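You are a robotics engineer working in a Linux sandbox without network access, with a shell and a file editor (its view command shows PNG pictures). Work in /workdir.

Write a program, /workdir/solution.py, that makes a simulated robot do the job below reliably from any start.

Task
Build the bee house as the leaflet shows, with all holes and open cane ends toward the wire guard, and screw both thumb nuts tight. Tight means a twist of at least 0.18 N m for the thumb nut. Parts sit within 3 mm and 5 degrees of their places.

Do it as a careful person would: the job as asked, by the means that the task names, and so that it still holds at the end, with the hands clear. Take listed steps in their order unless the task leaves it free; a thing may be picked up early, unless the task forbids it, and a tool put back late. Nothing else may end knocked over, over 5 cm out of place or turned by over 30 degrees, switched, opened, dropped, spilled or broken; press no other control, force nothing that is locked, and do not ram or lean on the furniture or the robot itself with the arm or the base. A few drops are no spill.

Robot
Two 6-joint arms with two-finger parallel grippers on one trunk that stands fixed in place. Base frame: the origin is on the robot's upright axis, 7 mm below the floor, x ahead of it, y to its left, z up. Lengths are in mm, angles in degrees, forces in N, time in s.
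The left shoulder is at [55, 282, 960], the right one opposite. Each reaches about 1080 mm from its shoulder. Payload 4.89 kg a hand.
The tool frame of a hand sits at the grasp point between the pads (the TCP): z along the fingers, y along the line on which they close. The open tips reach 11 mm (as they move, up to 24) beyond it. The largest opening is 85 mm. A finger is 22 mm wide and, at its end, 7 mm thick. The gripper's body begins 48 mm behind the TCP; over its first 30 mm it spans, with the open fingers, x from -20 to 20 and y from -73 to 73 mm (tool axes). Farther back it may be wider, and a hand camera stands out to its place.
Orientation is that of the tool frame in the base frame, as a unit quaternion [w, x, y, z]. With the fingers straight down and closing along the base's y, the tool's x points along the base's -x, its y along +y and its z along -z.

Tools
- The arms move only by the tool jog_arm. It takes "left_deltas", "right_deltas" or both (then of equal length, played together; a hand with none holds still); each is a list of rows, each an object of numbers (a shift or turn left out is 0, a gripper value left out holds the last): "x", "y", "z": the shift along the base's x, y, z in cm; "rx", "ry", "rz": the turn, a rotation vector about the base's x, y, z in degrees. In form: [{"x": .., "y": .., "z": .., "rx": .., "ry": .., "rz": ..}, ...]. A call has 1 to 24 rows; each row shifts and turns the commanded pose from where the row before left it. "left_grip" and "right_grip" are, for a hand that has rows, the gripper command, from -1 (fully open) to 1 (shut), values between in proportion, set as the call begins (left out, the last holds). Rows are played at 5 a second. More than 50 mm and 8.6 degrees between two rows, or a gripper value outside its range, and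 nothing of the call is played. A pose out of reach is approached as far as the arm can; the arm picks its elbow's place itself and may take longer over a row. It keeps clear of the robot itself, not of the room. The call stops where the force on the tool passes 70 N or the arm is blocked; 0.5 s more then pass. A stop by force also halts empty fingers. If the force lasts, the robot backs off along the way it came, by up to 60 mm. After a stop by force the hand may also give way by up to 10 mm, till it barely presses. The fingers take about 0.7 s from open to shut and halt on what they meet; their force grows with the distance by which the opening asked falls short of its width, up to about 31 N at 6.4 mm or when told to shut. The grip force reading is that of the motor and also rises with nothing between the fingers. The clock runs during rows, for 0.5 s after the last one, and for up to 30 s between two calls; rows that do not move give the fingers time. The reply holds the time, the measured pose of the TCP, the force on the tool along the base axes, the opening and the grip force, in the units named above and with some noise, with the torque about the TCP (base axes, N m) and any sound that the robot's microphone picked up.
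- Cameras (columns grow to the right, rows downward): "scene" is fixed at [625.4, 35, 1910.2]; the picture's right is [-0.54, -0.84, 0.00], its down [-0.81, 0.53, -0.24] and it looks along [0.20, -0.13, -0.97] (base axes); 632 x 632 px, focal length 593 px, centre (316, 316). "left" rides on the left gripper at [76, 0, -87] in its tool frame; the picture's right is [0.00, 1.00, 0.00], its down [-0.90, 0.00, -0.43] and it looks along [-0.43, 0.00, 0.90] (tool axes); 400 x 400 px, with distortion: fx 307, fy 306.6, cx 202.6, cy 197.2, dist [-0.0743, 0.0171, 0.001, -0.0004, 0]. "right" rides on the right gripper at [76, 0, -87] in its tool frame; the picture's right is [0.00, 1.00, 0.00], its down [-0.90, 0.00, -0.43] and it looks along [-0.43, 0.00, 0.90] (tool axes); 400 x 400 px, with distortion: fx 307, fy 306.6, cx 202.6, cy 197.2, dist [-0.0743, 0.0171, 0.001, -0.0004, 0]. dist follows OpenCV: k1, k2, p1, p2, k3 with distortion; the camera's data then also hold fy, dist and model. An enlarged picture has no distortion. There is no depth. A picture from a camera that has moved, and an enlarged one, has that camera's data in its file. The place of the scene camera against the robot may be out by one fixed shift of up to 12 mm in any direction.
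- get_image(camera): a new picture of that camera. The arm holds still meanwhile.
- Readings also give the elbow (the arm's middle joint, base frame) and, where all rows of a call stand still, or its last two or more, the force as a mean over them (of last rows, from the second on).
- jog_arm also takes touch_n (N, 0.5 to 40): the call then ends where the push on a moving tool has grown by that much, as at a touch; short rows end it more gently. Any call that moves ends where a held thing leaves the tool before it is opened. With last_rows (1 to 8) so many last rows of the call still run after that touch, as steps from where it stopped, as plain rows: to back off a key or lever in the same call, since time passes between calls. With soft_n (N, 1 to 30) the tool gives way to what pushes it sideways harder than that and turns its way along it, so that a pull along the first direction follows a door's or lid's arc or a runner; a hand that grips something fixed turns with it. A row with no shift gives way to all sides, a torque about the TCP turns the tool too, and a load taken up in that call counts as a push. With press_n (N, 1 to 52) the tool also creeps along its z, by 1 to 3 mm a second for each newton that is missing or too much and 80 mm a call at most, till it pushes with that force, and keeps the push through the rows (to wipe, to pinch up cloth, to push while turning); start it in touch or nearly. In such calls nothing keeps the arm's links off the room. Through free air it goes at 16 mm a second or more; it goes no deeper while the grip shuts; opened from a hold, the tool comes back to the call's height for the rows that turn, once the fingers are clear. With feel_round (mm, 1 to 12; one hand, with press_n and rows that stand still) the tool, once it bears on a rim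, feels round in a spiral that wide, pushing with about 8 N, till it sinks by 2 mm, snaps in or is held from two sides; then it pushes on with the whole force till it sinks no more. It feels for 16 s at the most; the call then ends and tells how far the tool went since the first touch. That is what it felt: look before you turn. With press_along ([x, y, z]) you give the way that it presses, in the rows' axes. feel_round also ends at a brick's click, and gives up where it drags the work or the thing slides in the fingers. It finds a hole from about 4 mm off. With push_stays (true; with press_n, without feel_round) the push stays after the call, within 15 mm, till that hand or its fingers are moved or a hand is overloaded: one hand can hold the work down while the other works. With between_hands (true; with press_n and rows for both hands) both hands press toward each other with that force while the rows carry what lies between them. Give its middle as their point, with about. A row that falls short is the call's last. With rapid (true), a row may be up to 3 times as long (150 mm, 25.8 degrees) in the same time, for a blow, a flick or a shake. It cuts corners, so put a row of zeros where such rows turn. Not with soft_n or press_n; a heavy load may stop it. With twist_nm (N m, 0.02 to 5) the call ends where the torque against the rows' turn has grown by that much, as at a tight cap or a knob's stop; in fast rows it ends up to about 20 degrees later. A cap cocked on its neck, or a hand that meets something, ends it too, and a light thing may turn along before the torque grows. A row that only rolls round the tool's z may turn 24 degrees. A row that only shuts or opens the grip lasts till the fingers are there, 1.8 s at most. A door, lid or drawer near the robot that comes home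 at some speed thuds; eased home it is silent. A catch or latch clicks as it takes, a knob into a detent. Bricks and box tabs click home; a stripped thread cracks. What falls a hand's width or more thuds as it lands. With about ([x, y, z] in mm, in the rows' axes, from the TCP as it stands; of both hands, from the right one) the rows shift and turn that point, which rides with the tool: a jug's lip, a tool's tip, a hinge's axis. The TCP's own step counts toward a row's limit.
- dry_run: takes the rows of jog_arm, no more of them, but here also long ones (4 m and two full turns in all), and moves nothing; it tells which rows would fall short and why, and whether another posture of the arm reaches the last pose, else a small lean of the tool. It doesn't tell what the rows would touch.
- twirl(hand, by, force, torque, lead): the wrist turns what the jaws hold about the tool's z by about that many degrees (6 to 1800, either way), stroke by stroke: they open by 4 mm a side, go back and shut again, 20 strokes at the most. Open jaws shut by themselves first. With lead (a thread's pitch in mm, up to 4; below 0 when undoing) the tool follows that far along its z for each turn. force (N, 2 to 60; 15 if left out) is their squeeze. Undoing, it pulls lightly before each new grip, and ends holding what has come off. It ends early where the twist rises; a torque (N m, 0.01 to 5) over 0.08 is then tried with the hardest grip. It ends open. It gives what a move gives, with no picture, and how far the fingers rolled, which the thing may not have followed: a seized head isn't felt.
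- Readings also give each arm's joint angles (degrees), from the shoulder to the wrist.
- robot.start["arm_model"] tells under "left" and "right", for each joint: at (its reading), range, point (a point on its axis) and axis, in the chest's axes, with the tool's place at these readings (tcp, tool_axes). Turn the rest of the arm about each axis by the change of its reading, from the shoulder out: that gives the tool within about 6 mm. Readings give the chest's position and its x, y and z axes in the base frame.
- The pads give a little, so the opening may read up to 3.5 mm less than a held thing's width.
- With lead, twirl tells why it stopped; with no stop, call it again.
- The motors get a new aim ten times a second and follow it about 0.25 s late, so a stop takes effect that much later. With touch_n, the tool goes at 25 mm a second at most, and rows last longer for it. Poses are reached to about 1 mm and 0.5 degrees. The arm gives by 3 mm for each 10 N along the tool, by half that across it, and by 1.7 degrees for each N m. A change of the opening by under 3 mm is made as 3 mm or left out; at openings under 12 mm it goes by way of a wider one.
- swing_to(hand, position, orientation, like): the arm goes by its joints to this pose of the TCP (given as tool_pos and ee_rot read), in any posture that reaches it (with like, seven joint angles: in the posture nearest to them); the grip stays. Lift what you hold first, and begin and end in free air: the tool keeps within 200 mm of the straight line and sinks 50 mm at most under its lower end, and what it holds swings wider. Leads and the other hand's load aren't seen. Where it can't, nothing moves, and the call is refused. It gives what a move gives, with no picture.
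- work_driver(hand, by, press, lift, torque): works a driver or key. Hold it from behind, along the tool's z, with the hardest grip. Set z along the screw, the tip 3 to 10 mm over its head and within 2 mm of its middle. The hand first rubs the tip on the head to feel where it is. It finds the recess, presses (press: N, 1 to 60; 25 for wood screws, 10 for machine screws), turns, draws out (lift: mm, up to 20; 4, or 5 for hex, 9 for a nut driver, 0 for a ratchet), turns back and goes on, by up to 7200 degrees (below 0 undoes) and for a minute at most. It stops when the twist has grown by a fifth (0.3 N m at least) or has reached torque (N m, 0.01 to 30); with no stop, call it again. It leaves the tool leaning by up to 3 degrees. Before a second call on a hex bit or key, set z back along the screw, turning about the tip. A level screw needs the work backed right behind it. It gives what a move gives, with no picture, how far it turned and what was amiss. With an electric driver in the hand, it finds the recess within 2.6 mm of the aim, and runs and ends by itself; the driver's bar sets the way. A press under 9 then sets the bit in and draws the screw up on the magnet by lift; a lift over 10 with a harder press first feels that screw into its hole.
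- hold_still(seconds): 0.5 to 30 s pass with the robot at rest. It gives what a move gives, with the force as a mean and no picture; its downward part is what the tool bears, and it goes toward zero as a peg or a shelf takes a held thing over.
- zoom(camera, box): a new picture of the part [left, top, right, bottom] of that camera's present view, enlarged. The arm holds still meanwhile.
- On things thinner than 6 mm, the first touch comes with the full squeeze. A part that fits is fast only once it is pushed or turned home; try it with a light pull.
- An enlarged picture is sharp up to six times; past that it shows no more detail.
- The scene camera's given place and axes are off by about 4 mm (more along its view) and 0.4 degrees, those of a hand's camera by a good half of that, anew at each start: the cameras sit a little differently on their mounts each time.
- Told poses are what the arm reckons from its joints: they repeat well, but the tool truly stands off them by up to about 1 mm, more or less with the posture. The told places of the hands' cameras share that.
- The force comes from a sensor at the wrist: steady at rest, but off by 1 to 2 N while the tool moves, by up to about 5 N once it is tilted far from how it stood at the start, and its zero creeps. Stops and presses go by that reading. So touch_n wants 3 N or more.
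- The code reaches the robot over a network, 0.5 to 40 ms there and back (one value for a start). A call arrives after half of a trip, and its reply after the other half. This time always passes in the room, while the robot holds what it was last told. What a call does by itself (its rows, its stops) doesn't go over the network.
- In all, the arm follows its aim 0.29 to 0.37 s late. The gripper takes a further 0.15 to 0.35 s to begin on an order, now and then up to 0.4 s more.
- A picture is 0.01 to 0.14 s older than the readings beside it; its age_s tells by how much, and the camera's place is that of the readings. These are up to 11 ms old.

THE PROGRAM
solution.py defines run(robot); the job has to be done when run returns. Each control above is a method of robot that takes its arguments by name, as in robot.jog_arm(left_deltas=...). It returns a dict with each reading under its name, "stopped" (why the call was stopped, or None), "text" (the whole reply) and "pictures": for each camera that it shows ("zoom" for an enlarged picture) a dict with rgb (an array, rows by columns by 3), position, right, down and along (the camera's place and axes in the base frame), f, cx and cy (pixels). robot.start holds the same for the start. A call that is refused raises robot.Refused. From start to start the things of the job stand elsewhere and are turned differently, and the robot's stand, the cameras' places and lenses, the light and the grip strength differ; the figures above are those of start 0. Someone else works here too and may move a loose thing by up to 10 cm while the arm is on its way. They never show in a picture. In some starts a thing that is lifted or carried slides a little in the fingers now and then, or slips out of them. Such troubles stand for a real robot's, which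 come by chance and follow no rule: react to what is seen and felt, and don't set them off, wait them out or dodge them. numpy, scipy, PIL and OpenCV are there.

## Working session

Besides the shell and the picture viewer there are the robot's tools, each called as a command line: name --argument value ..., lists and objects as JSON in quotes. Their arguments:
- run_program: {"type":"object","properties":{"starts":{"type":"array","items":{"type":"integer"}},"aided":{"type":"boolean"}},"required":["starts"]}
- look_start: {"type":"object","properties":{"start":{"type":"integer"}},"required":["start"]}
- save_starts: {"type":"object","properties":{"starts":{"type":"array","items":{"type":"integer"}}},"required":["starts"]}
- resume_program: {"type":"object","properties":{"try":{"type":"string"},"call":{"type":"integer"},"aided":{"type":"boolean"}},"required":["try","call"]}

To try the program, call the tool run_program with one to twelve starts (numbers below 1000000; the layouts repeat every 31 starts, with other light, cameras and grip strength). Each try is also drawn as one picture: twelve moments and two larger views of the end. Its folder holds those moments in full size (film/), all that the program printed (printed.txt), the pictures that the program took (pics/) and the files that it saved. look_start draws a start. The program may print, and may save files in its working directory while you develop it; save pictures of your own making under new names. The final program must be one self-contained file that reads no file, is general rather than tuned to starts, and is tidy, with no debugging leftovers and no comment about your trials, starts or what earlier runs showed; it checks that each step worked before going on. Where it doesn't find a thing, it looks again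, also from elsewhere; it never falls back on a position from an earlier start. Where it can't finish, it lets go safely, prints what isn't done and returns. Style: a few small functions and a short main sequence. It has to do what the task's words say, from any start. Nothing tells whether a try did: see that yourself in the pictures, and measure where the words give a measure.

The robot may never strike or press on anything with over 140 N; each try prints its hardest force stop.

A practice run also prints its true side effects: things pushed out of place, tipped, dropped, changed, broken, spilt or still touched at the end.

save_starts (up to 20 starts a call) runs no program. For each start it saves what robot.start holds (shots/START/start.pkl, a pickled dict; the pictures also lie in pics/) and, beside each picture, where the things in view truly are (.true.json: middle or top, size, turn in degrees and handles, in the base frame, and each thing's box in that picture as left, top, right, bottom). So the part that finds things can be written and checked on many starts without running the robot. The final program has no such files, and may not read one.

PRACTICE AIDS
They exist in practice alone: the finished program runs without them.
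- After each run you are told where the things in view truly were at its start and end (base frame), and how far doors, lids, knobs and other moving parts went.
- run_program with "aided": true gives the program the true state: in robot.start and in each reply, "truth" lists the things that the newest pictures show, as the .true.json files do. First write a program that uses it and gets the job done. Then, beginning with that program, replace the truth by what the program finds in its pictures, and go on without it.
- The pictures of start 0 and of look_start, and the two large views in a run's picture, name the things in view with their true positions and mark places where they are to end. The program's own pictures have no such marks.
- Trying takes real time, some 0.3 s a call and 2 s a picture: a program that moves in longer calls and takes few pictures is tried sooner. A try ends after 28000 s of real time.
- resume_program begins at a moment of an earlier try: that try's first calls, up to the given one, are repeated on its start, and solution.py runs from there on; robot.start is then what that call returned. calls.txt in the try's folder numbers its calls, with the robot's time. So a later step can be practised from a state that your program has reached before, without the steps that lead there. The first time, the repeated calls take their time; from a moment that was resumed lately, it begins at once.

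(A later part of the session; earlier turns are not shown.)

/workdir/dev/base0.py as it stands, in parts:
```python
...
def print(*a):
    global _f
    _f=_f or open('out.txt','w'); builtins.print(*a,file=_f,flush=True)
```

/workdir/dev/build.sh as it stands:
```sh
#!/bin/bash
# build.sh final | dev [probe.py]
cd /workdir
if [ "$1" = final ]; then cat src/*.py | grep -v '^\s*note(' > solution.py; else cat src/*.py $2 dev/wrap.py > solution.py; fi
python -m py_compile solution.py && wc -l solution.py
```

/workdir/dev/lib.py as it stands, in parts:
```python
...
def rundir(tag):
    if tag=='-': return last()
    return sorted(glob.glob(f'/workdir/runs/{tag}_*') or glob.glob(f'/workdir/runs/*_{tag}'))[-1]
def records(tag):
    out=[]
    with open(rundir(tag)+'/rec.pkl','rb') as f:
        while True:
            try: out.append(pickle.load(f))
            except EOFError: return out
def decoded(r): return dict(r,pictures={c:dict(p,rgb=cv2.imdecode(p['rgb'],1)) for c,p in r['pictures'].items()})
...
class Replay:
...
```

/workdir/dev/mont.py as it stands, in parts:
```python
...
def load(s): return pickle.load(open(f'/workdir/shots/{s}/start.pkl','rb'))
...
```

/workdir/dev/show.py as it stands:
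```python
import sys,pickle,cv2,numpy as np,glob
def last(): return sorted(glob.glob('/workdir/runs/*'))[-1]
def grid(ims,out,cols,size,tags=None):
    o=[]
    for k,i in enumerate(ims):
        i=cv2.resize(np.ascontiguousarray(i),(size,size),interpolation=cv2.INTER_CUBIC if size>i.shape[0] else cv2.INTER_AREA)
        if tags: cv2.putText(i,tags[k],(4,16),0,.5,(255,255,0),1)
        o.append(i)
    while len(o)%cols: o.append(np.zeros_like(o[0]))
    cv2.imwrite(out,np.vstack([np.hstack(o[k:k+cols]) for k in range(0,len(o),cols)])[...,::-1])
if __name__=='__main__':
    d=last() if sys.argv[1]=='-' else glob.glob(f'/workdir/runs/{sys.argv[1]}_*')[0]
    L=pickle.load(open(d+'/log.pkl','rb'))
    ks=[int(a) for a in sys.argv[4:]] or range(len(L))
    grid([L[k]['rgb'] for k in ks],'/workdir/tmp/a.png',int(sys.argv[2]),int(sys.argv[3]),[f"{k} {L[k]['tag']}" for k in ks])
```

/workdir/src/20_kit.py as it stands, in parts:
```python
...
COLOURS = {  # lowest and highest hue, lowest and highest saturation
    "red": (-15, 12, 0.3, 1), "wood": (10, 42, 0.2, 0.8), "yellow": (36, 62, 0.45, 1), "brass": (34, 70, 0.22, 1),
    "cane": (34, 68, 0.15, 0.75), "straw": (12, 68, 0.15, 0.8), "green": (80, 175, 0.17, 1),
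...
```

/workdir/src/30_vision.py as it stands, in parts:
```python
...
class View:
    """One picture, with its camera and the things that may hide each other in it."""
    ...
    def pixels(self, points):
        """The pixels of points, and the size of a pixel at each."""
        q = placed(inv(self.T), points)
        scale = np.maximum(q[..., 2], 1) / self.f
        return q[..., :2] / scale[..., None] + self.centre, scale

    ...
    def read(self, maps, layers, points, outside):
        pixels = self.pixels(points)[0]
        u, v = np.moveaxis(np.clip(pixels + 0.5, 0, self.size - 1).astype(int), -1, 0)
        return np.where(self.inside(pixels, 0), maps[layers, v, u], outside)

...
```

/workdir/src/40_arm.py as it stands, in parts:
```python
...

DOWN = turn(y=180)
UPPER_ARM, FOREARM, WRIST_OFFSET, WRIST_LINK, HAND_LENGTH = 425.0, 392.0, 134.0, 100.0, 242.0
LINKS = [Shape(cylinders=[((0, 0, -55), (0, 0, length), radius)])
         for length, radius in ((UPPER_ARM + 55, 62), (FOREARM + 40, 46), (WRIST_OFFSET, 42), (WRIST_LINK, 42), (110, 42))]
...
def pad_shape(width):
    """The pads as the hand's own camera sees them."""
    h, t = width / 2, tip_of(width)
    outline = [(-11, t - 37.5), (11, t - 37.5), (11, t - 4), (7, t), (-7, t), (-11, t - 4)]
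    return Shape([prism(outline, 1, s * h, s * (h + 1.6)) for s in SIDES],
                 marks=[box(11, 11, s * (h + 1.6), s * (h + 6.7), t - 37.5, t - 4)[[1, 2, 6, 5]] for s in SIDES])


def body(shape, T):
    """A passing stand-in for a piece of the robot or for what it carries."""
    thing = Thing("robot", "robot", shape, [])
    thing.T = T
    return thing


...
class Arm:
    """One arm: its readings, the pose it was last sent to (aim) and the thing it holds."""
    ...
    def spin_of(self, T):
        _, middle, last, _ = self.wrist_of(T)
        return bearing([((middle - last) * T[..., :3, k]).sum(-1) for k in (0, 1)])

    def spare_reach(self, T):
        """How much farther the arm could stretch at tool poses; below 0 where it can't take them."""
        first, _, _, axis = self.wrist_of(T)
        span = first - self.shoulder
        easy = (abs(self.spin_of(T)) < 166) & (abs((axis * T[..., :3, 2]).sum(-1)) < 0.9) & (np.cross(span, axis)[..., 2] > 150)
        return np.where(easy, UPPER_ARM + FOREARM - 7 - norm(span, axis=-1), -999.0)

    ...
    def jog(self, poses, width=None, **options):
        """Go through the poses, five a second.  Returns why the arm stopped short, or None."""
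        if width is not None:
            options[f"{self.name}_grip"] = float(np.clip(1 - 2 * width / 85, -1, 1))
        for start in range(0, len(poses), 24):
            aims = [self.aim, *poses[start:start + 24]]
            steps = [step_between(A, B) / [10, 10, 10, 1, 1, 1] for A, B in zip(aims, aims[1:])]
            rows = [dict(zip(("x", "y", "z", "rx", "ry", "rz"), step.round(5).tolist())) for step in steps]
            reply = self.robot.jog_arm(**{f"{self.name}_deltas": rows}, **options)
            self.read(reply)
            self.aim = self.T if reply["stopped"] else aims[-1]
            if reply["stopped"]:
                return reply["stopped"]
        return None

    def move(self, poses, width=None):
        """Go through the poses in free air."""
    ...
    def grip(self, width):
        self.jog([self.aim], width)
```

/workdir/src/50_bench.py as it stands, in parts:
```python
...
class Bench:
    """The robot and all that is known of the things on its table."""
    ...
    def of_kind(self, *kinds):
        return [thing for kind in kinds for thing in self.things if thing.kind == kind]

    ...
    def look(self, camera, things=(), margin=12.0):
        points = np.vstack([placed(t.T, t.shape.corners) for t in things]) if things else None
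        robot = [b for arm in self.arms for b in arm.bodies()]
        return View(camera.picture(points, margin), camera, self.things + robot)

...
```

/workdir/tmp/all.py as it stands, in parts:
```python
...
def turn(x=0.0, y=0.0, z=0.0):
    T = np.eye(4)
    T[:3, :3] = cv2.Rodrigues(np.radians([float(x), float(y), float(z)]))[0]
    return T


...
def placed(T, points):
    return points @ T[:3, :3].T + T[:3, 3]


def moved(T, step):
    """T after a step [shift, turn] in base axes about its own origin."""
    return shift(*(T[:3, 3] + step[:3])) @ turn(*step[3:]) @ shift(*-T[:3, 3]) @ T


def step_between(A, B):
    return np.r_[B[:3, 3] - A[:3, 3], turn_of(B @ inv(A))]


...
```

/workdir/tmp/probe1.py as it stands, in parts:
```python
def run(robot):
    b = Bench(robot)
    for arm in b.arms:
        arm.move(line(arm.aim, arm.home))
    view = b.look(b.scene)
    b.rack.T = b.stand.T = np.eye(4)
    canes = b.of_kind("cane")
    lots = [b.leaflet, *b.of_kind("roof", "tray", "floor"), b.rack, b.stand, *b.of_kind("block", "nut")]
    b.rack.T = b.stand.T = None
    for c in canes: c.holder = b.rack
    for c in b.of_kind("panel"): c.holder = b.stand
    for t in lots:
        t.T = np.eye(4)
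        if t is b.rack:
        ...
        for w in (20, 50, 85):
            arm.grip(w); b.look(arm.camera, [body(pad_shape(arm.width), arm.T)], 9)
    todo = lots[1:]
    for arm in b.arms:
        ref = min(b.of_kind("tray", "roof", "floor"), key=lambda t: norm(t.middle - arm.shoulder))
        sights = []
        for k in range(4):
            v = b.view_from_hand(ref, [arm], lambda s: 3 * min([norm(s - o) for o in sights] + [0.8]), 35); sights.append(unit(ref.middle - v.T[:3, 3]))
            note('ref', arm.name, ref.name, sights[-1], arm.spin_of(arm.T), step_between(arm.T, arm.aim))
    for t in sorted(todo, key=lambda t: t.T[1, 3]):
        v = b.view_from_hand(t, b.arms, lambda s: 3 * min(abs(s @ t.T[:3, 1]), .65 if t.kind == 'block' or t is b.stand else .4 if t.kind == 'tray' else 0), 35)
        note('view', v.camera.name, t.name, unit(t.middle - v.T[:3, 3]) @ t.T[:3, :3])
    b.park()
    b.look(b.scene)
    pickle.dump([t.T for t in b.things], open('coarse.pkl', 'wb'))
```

```bash
cd /workdir; cat runs/010*/out.txt; cat runs/011*/out.txt | tail -22
```

```text
[3 6s] leaflet 0.5020242914979757 [1102.38 -119.95  740.  ]
[3 6s] roof 0.8274809160305343 [ 934.44 -435.44  740.  ]
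[3 6s] green tray 0.8567208271787297 [871.72 118.16 740.  ]
[3 6s] yellow tray 0.37070354457572496 [1048.2   157.79  740.  ]
[3 6s] blue tray 0.8703208556149733 [738.44  97.45 740.  ]
[3 6s] floor 0.8991270611057226 [ 916.22 -155.7   740.  ]
[3 6s] cane rack 0.47138521585715126 [ 733.72 -188.3   740.  ]
[3 6s] panel stand 0.7596390484003281 [968.77 331.73 740.  ]
[3 6s] drilled block 0.915057915057915 [ 701.64 -539.44  740.  ]
[3 6s] drilled block 0.861003861003861 [ 729.29 -421.53  740.  ]
[3 6s] thumb nut 0.7837837837837838 [ 773.16 -689.2   740.  ]
[3 6s] thumb nut 0.5614583333333333 [ 804.03 -598.28  740.  ]
[30 36s] ref left blue tray [ 0.34  0.   -0.94] 15.402823633977215 [-0.12  0.78  0.04 -0.   -0.   -0.  ]
[33 42s] ref left blue tray [-0.16  0.62 -0.77] 129.9168405048309 [ 0.36  0.37 -0.26  0.14 -0.18  0.19]
[36 52s] ref left blue tray [-0.55 -0.32 -0.77] -143.45175512276347 [-0.15 -0.29  0.44  0.03 -0.03  0.09]
[38 56s] ref left blue tray [ 0.16 -0.62 -0.77] -69.10917943469086 [ 0.21 -1.16  0.34 -0.03 -0.08  0.08]
[42 68s] ref right blue tray [ 0.34  0.   -0.94] -28.522973337641407 [ 0.8   0.69  0.07 -0.   -0.    0.  ]
[45 75s] ref right blue tray [-0.16  0.62 -0.77] 85.93864518068341 [ 1.13  0.64  0.26 -0.2  -0.03  0.07]
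[47 80s] ref right blue tray [-0.33  0.09 -0.94] 136.96648311626188 [ 0.47  1.03  0.47  0.23 -0.03  0.06]
[50 89s] ref right blue tray [ 0.32 -0.55 -0.77] -97.79330829127069 [ 0.33  1.71  0.16 -0.04  0.1  -0.07]
[53 97s] view right thumb nut [ 0.32 -0.55 -0.77]
[55 99s] view right thumb nut [ 0.32 -0.55 -0.77]
[57 104s] view right drilled block [ 0.08  0.63 -0.77]
[59 108s] view right roof [-0.61  0.2  -0.77]
[61 112s] view right drilled block [ 0.08  0.63 -0.77]
[63 117s] view right cane rack [ 0.19  0.6  -0.78]
[65 121s] view right floor [ 0.16  0.62 -0.77]
[70 134s] view left blue tray [ 0.07  0.64 -0.77]
[72 138s] view left green tray [ 0.04  0.64 -0.77]
[74 142s] view left yellow tray [-0.42  0.48 -0.77]
[76 146s] view left panel stand [-0.03  0.56 -0.83]
[3 6s] leaflet 0.7344262295081967 [1050.13  -55.16  740.  ]
[3 6s] roof 0.7571965811965813 [ 888.86 -494.03  740.  ]
[3 6s] green tray 0.792022792022792 [815.94 155.94 740.  ]
[3 6s] yellow tray 0.8629242819843342 [958.31 154.29 740.  ]
[3 6s] blue tray 0.956359102244389 [678.64 146.79 740.  ]
[3 6s] floor 0.8538638079236369 [ 861.56 -170.13  740.  ]
[3 6s] cane rack 0.4781544293043166 [ 698.73 -139.62  740.  ]
[3 6s] panel stand 0.5623052959501558 [819.69 346.97 740.  ]
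[3 6s] drilled block 0.9037433155080213 [ 653.76 -357.81  740.  ]
[3 6s] drilled block 0.8834355828220859 [ 653.6  -465.15  740.  ]
[3 6s] thumb nut 0.8395061728395061 [ 655.28 -596.91  740.  ]
[3 6s] thumb nut 0.8024691358024691 [ 601.54 -584.24  740.  ]
[29 36s] ref left blue tray [ 0.34 -0.   -0.94] 12.557941490068739 [-0.56 -0.28 -0.01 -0.   -0.    0.  ]
[32 42s] ref left blue tray [-0.17  0.62 -0.77] 128.43996988183028 [-0.34 -0.17 -0.32 -0.04 -0.01  0.07]
[35 51s] ref left blue tray [-0.55 -0.32 -0.77] -146.41846181822052 [-1.32 -1.57 -0.92 -0.05  0.2  -0.  ]
[37 55s] ref left blue tray [ 0.16 -0.62 -0.77] -73.71291220870285 [-0.78 -0.55 -0.42 -0.12  0.02  0.22]
[41 67s] ref right floor [ 0.34  0.   -0.94] -8.499248356078404 [ 0.9   0.24 -0.25 -0.    0.11 -0.  ]
[44 73s] ref right floor [-0.17  0.62 -0.77] 110.64648549167048 [ 0.38  0.12 -0.13  0.1   0.17  0.09]
[46 76s] ref right floor [ 0.32  0.55 -0.77] 62.80521608075049 [ 0.82 -0.28 -0.23 -0.07 -0.07 -0.23]
[48 81s] ref right floor [ 0.32 -0.55 -0.77] -80.39050603310491 [ 1.12 -0.6   0.17 -0.24  0.21 -0.1 ]
[51 88s] view right thumb nut [ 0.33 -0.55 -0.77]
[53 91s] view right thumb nut [ 0.33 -0.56 -0.76]
[55 96s] view right roof [ 0.59 -0.26 -0.77]
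[57 101s] view right drilled block [ 0.06  0.64 -0.77]
[59 103s] view right drilled block [-0.07  0.64 -0.77]
[61 108s] view right floor [-0.22  0.61 -0.77]
[63 112s] view right cane rack [-0.16  0.61 -0.78]
[66 122s] view left blue tray [-0.02  0.64 -0.77]
[68 127s] view left yellow tray [-0.03  0.64 -0.77]
[70 131s] view left green tray [-0.08  0.63 -0.77]
[72 136s] view left panel stand [-0.1   0.55 -0.83]cat: 'runs/011*/out.txt': No such file or directory
```

```bash
cd /workdir && export OMP_NUM_THREADS=1 OPENBLAS_NUM_THREADS=1 && ls -l --time-style=full-iso runs/010_start*/ | cut -c30-; sed -i "s#return sorted(glob.glob(f'/workdir/runs/{tag}_\*') or#return sorted(glob.glob(f'/workdir/runs/{tag}'.replace(':','_start')) or glob.glob(f'/workdir/runs/{tag}_*') or#" dev/lib.py; cat > dev/pics.py <<'E'
from lib import *
L=records(sys.argv[1]); ks=[k for k in (eval(sys.argv[4]) if len(sys.argv)>4 else range(1,len(L))) if k<len(L) and L[k][0]=='zoom']
tiles([decoded(L[k][2])['pictures']['zoom']['rgb'] for k in ks],'/workdir/tmp/a.png',int(sys.argv[2]),int(sys.argv[3]),[f"{k} {L[k][1]['camera']}" for k in ks])
E
python dev/pics.py 010:0 7 230; python - <<'E'
import sys; sys.path.insert(0,'dev')
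from lib import *
for tag in ('010:0','010:2'):
  r=Replay(tag); A={n:Arm(r,n) for n in ('left','right')}
  for n,k,rep in r.L[1:]:
    if n=='jog_arm':
        a=A['left' if 'left_deltas' in k else 'right']
        rows=k[a.name+'_deltas']
        for row in rows: a.aim=moved(a.aim,np.array(list(row.values()))*[10,10,10,1,1,1])
        a.read(rep)
        if a.name=='right': print(len(rows),step_between(a.aim,a.T),'spin %.1f'%a.spin_of(a.T),rep['right_joint angles'][[1,3,4,5,6]],'%.0f'%a.spare_reach(a.T))
E
```

```text
1317 1970-01-01 00:00:00.000000000 +0000 calls.txt
3802 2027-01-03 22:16:36.892052301 +0000 coarse.pkl
4096 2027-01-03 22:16:42.852611744 +0000 film
7325 1970-01-01 00:00:00.000000000 +0000 film.png
2140 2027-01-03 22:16:32.352611360 +0000 out.txt
4096 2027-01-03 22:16:36.726612511 +0000 pics
  31 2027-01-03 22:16:36.892052301 +0000 printed.txt
6769 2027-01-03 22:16:36.752611521 +0000 rec.pkl
2645 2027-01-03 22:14:38.399953424 +0000 solution.py



1222 1970-01-01 00:00:00.000000000 +0000 calls.txt
3802 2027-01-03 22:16:34.620611896 +0000 coarse.pkl
4096 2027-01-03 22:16:40.348611652 +0000 film
1247 1970-01-01 00:00:00.000000000 +0000 film.png
2118 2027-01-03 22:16:31.028611311 +0000 out.txt
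4096 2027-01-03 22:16:34.452191157 +0000 pics
  31 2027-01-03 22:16:34.620611896 +0000 printed.txt
8293 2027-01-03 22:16:34.480611438 +0000 rec.pkl
2645 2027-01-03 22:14:38.357443266 +0000 solution.pyTraceback (most recent call last):
  File "<stdin>", line 11, in <module>
TypeError: list indices must be integers or slices, not list
```

View /workdir/tmp/a.png

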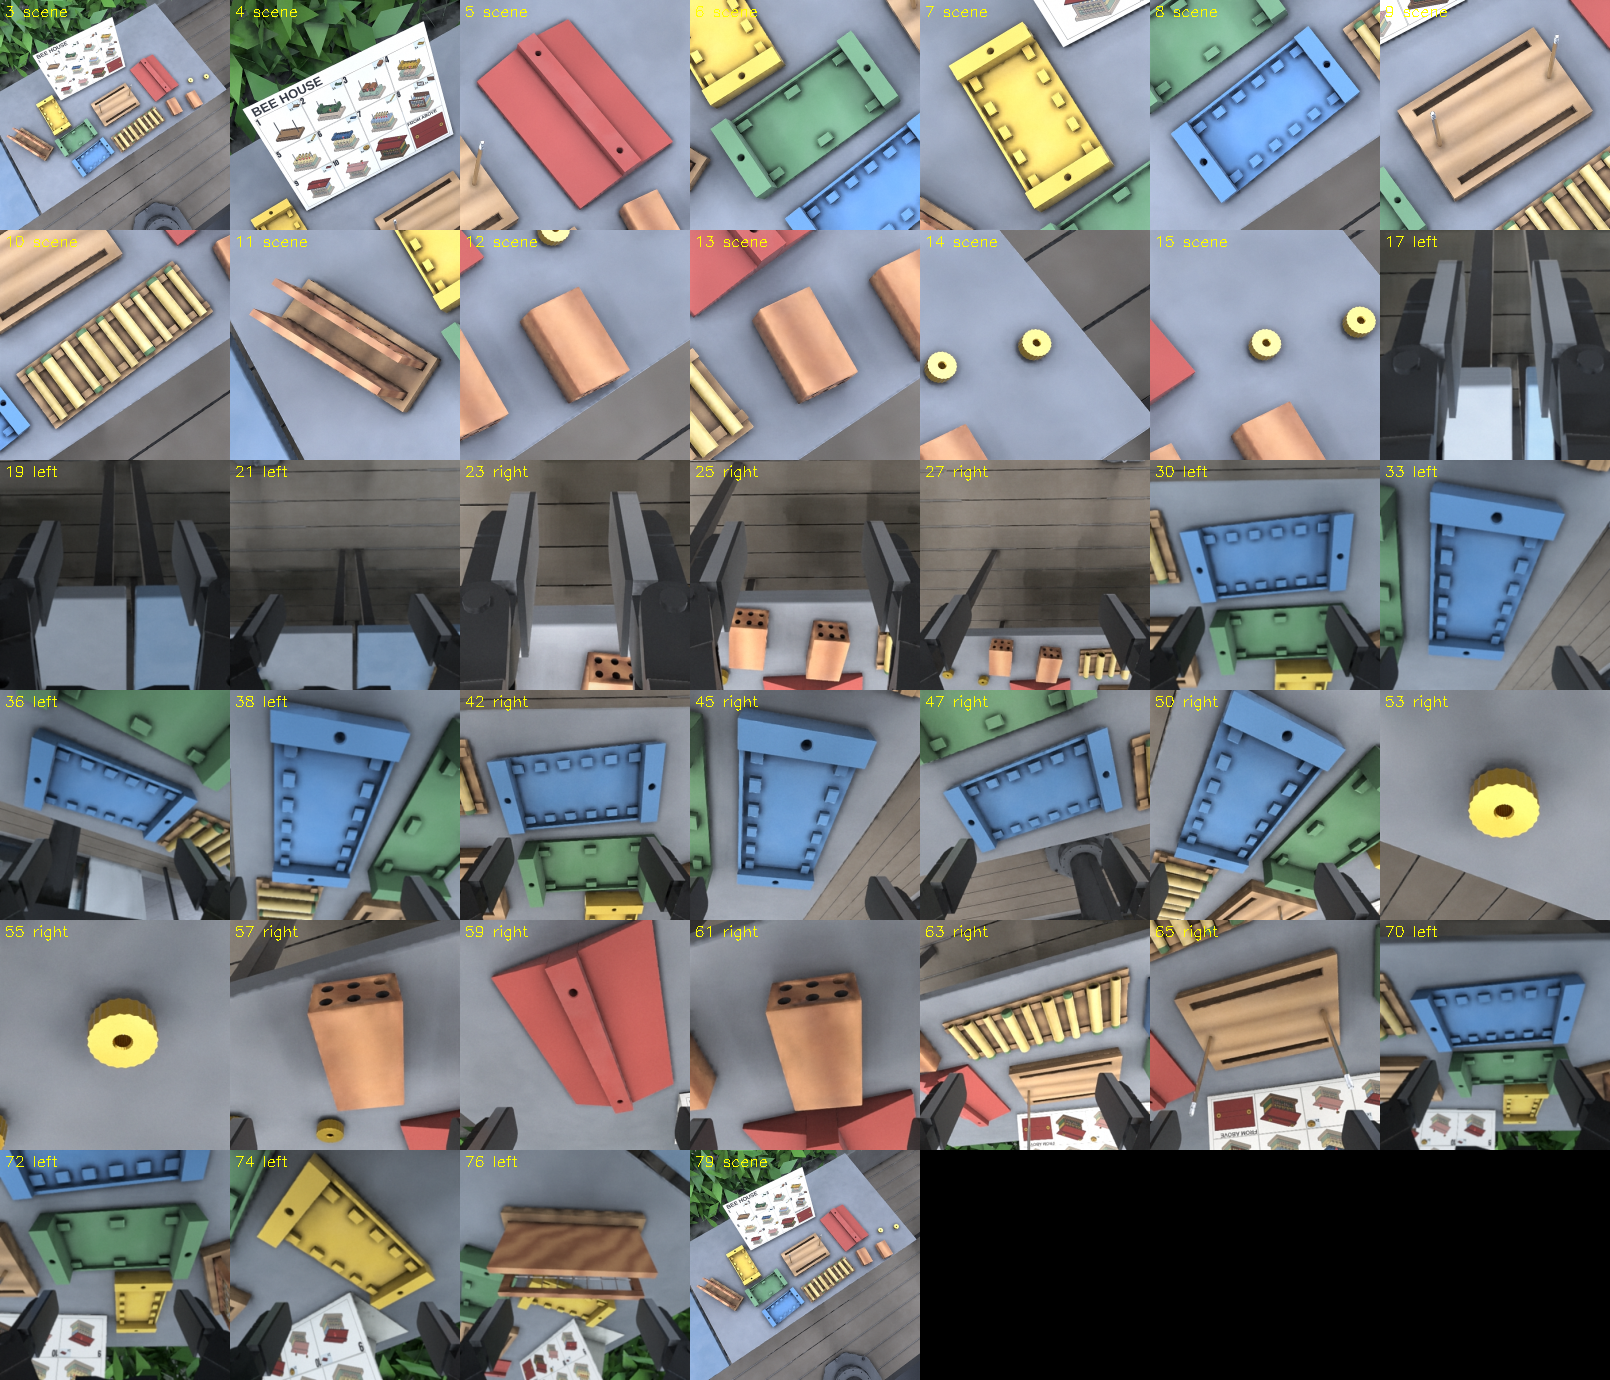

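```bash
cd /workdir && export OMP_NUM_THREADS=1 OPENBLAS_NUM_THREADS=1 && python - <<'E'
import sys; sys.path.insert(0,'dev')
from lib import *
for tag in ('010:0',):
  r=Replay(tag); A={n:Arm(r,n) for n in ('left','right')}
  for a in A.values(): a.aim2=a.aim
  for n,k,rep in r.L[1:]:
    if n=='jog_arm':
        a=A['left' if 'left_deltas' in k else 'right']
        rows=k[a.name+'_deltas']
        for row in rows:
            v=np.array(list(row.values())); a.aim=moved(a.aim,v*[10,10,10,1,1,1]); a.aim2=moved(a.aim2,np.r_[v[:3].round(2)*10,v[3:].round(2)])
        a.read(rep)
        if a.name=='right': print(len(rows),step_between(a.aim,a.T),step_between(a.aim2,a.T)[:3],'spin %.1f'%a.spin_of(a.T),np.array(rep['right_joint angles'])[[1,3,4,5,6]],'%.0f'%a.spare_reach(a.T))
b=Bench(r); v=View(decoded(r.L[3][2])['pictures']['zoom'],b.scene,b.things)
for t,T in zip(b.things,pickle.load(open(rundir(tag)+'/coarse.pkl','rb'))): t.T=T
t=b.of_kind('tray')[1]; px=v.pixels(placed(t.T,t.spots))[0].round().astype(int); c=v.image[px[:,1],px[:,0]]; print(np.c_[c,cv2.cvtColor(c[None],cv2.COLOR_RGB2HSV)[0]])
E
```

```text
10 [-0.6  0.4  0.1  0.   0.   0. ] [-0.4  0.4  0.1] spin 30.0 [-25.2 133.4 108.2  90.  -30. ] 485
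1 [-0.5  0.5  0.1  0.   0.   0. ] [-0.3  0.5  0.1] spin 30.0 [-25.2 133.4 108.3  90.  -30. ] 485
1 [-0.5  0.5  0.1  0.   0.   0. ] [-0.3  0.5  0.1] spin 30.0 [-25.2 133.4 108.3  90.  -30. ] 485
1 [-0.5  0.5  0.1  0.   0.   0. ] [-0.3  0.5  0.1] spin 30.0 [-25.2 133.4 108.3  90.  -30. ] 485
24 [-0.8  -0.69  0.32  0.    0.    0.  ] [-0.3 -0.1  0.3] spin -28.5 [54.9 41.9 96.8 90.  28.5] 47
5 [-0.8  -0.69 -0.07  0.    0.    0.  ] [-0.3 -0.1 -0.1] spin -28.5 [55.5 44.  99.5 90.  28.5] 52
24 [-1.12 -0.63 -0.36  0.2   0.03 -0.07] [-0.5  0.4 -0.5] spin 85.9 [ 50.1  58.4 109.9  69.8 -86. ] 97
1 [-1.12 -0.63 -0.26  0.2   0.03 -0.07] [-0.5  0.4 -0.4] spin 85.9 [ 50.1  58.4 109.9  69.8 -86. ] 97
19 [-0.47 -1.03 -0.47 -0.23  0.03 -0.06] [-0.  -0.  -0.5] spin 137.0 [  57.2   40.6   97.7   90.1 -137. ] 44
24 [ 0.06 -1.09  0.13 -0.24 -0.08  0.09] [0.1 0.4 0.1] spin -46.6 [ 52.5  53.7 117.  101.9  46.7] 81
15 [-0.33 -1.71 -0.16  0.04 -0.1   0.07] [-0.4 -0.1 -0.3] spin -97.8 [ 63.3  31.9  92.5 109.9  97.8] 25
24 [-0.73 -0.98  0.34  0.04 -0.1   0.07] [-0.2  0.1  0.2] spin -32.0 [ 35.9  88.6 141.4 100.9  32. ] 225
7 [-0.63 -1.08  0.48 -0.07 -0.03  0.15] [-0.1  0.   0.3] spin -31.9 [ 39.   90.  145.9 100.9  32. ] 231
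9 [-0.8  -1.7   0.38 -0.03 -0.19  0.18] [-0.2 -0.5  0.2] spin -39.9 [ 40.1  87.4 142.8 103.2  40. ] 219
17 [-0.4  -1.63 -0.27 -0.01  0.13 -0.07] [ 0.  -0.5 -0.5] spin 8.4 [ 24.8 114.6 159.1  87.   -8.4] 367
17 [-0.75 -1.14  0.52 -0.01  0.13 -0.07] [-0.3 -0.2  0.2] spin -6.1 [ 35.7  80.6 136.1  92.2   6.2] 186
16 [-0.25 -0.93 -0.07 -0.01  0.13 -0.07] [ 0.   0.  -0.3] spin -3.8 [ 26.9 111.1 157.8  91.4   3.8] 347
20 [-0.5  -0.88 -0.1  -0.01  0.13 -0.07] [-0.4 -0.2 -0.3] spin -29.4 [ 18.3 106.4 142.  100.1  29.5] 320
17 [-0.27 -0.93  0.34 -0.01  0.13 -0.07] [-0.3 -0.3  0.2] spin -28.1 [ 36.2  65.8 119.5  99.7  28.2] 124
24 [-0.3  -0.9   0.    0.11 -0.11 -0.11] [ 0.   0.1 -0. ] spin 30.2 [-25.2 133.4 108.2  89.9 -30.2] 486
1 [-0.4  -0.9   0.1   0.11 -0.11 -0.11] [-0.1  0.1  0.1] spin 30.2 [-25.2 133.4 108.2  89.9 -30.2] 486
[[253.69 252.54 140.29  59.39   0.45 253.69]
 [253.18 251.95 138.94  59.35   0.45 253.18]
 [254.23 248.27 134.49  57.02   0.47 254.23]
 [254.41 252.24 139.52  58.87   0.45 254.41]
 [254.28 253.64 143.72  59.65   0.43 254.28]
 [254.95 252.49 139.61  58.72   0.45 254.95]
 [253.95 250.7  139.26  58.3    0.45 253.95]
 [157.53 153.58 122.71  53.2    0.22 157.53]
 [254.51 230.79 116.95  49.65   0.54 254.51]
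 [254.51 230.81 124.52  49.06   0.51 254.51]
 [254.81 241.9  127.47  53.92   0.5  254.81]
 [253.25 227.31 119.43  48.37   0.53 253.25]
 [254.83 241.57 129.21  53.67   0.49 254.83]
 [252.6  224.52 112.06  48.01   0.56 252.6 ]]
```

```bash
cd /workdir && python - <<'E'
p='src/40_arm.py'; s=open(p).read()
a=s.index('            aims = [self.aim'); b=s.index('        return None\n\n    def move')
s=s[:a]+'''            rows = []
            for T in poses[start:start + 24]:
                row = (step_between(self.aim, T) / ROW_UNITS).round(2)
                rows.append(dict(zip(("x", "y", "z", "rx", "ry", "rz"), row.tolist())))
                self.aim = moved(self.aim, row * ROW_UNITS)
            reply = self.robot.jog_arm(**{f"{self.name}_deltas": rows}, **options)
            self.read(reply)
            if reply["stopped"]:
                self.aim = self.T
                return reply["stopped"]
'''+s[b:]
s=s.replace('DOWN = turn(y=180)\n','DOWN = turn(y=180)\nROW_UNITS = np.array([10, 10, 10, 1, 1, 1])\n')
open(p,'w').write(s)
p='src/20_kit.py'; s=open(p).read()
s=s.replace('"yellow": (36, 62, 0.45, 1)','"yellow": (36, 68, 0.3, 1)')
open(p,'w').write(s)
p='tmp/probe1.py'; s=open(p).read()
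s=s.replace('''    for arm in b.arms:
        for w in (20, 50, 85):
            arm.grip(w); b.look(arm.camera, [body(pad_shape(arm.width), arm.T)], 9)
''','')
s=s.replace('''step_between(arm.T, arm.aim))
''','''step_between(arm.T, arm.aim))
            for w in (20, 50, 85) * (k == 0):
                arm.grip(w); b.look(arm.camera, [body(pad_shape(arm.width), arm.T)], 9)
''')
open(p,'w').write(s)
E
dev/build.sh dev tmp/probe1.py
```

```text
869 solution.py
```

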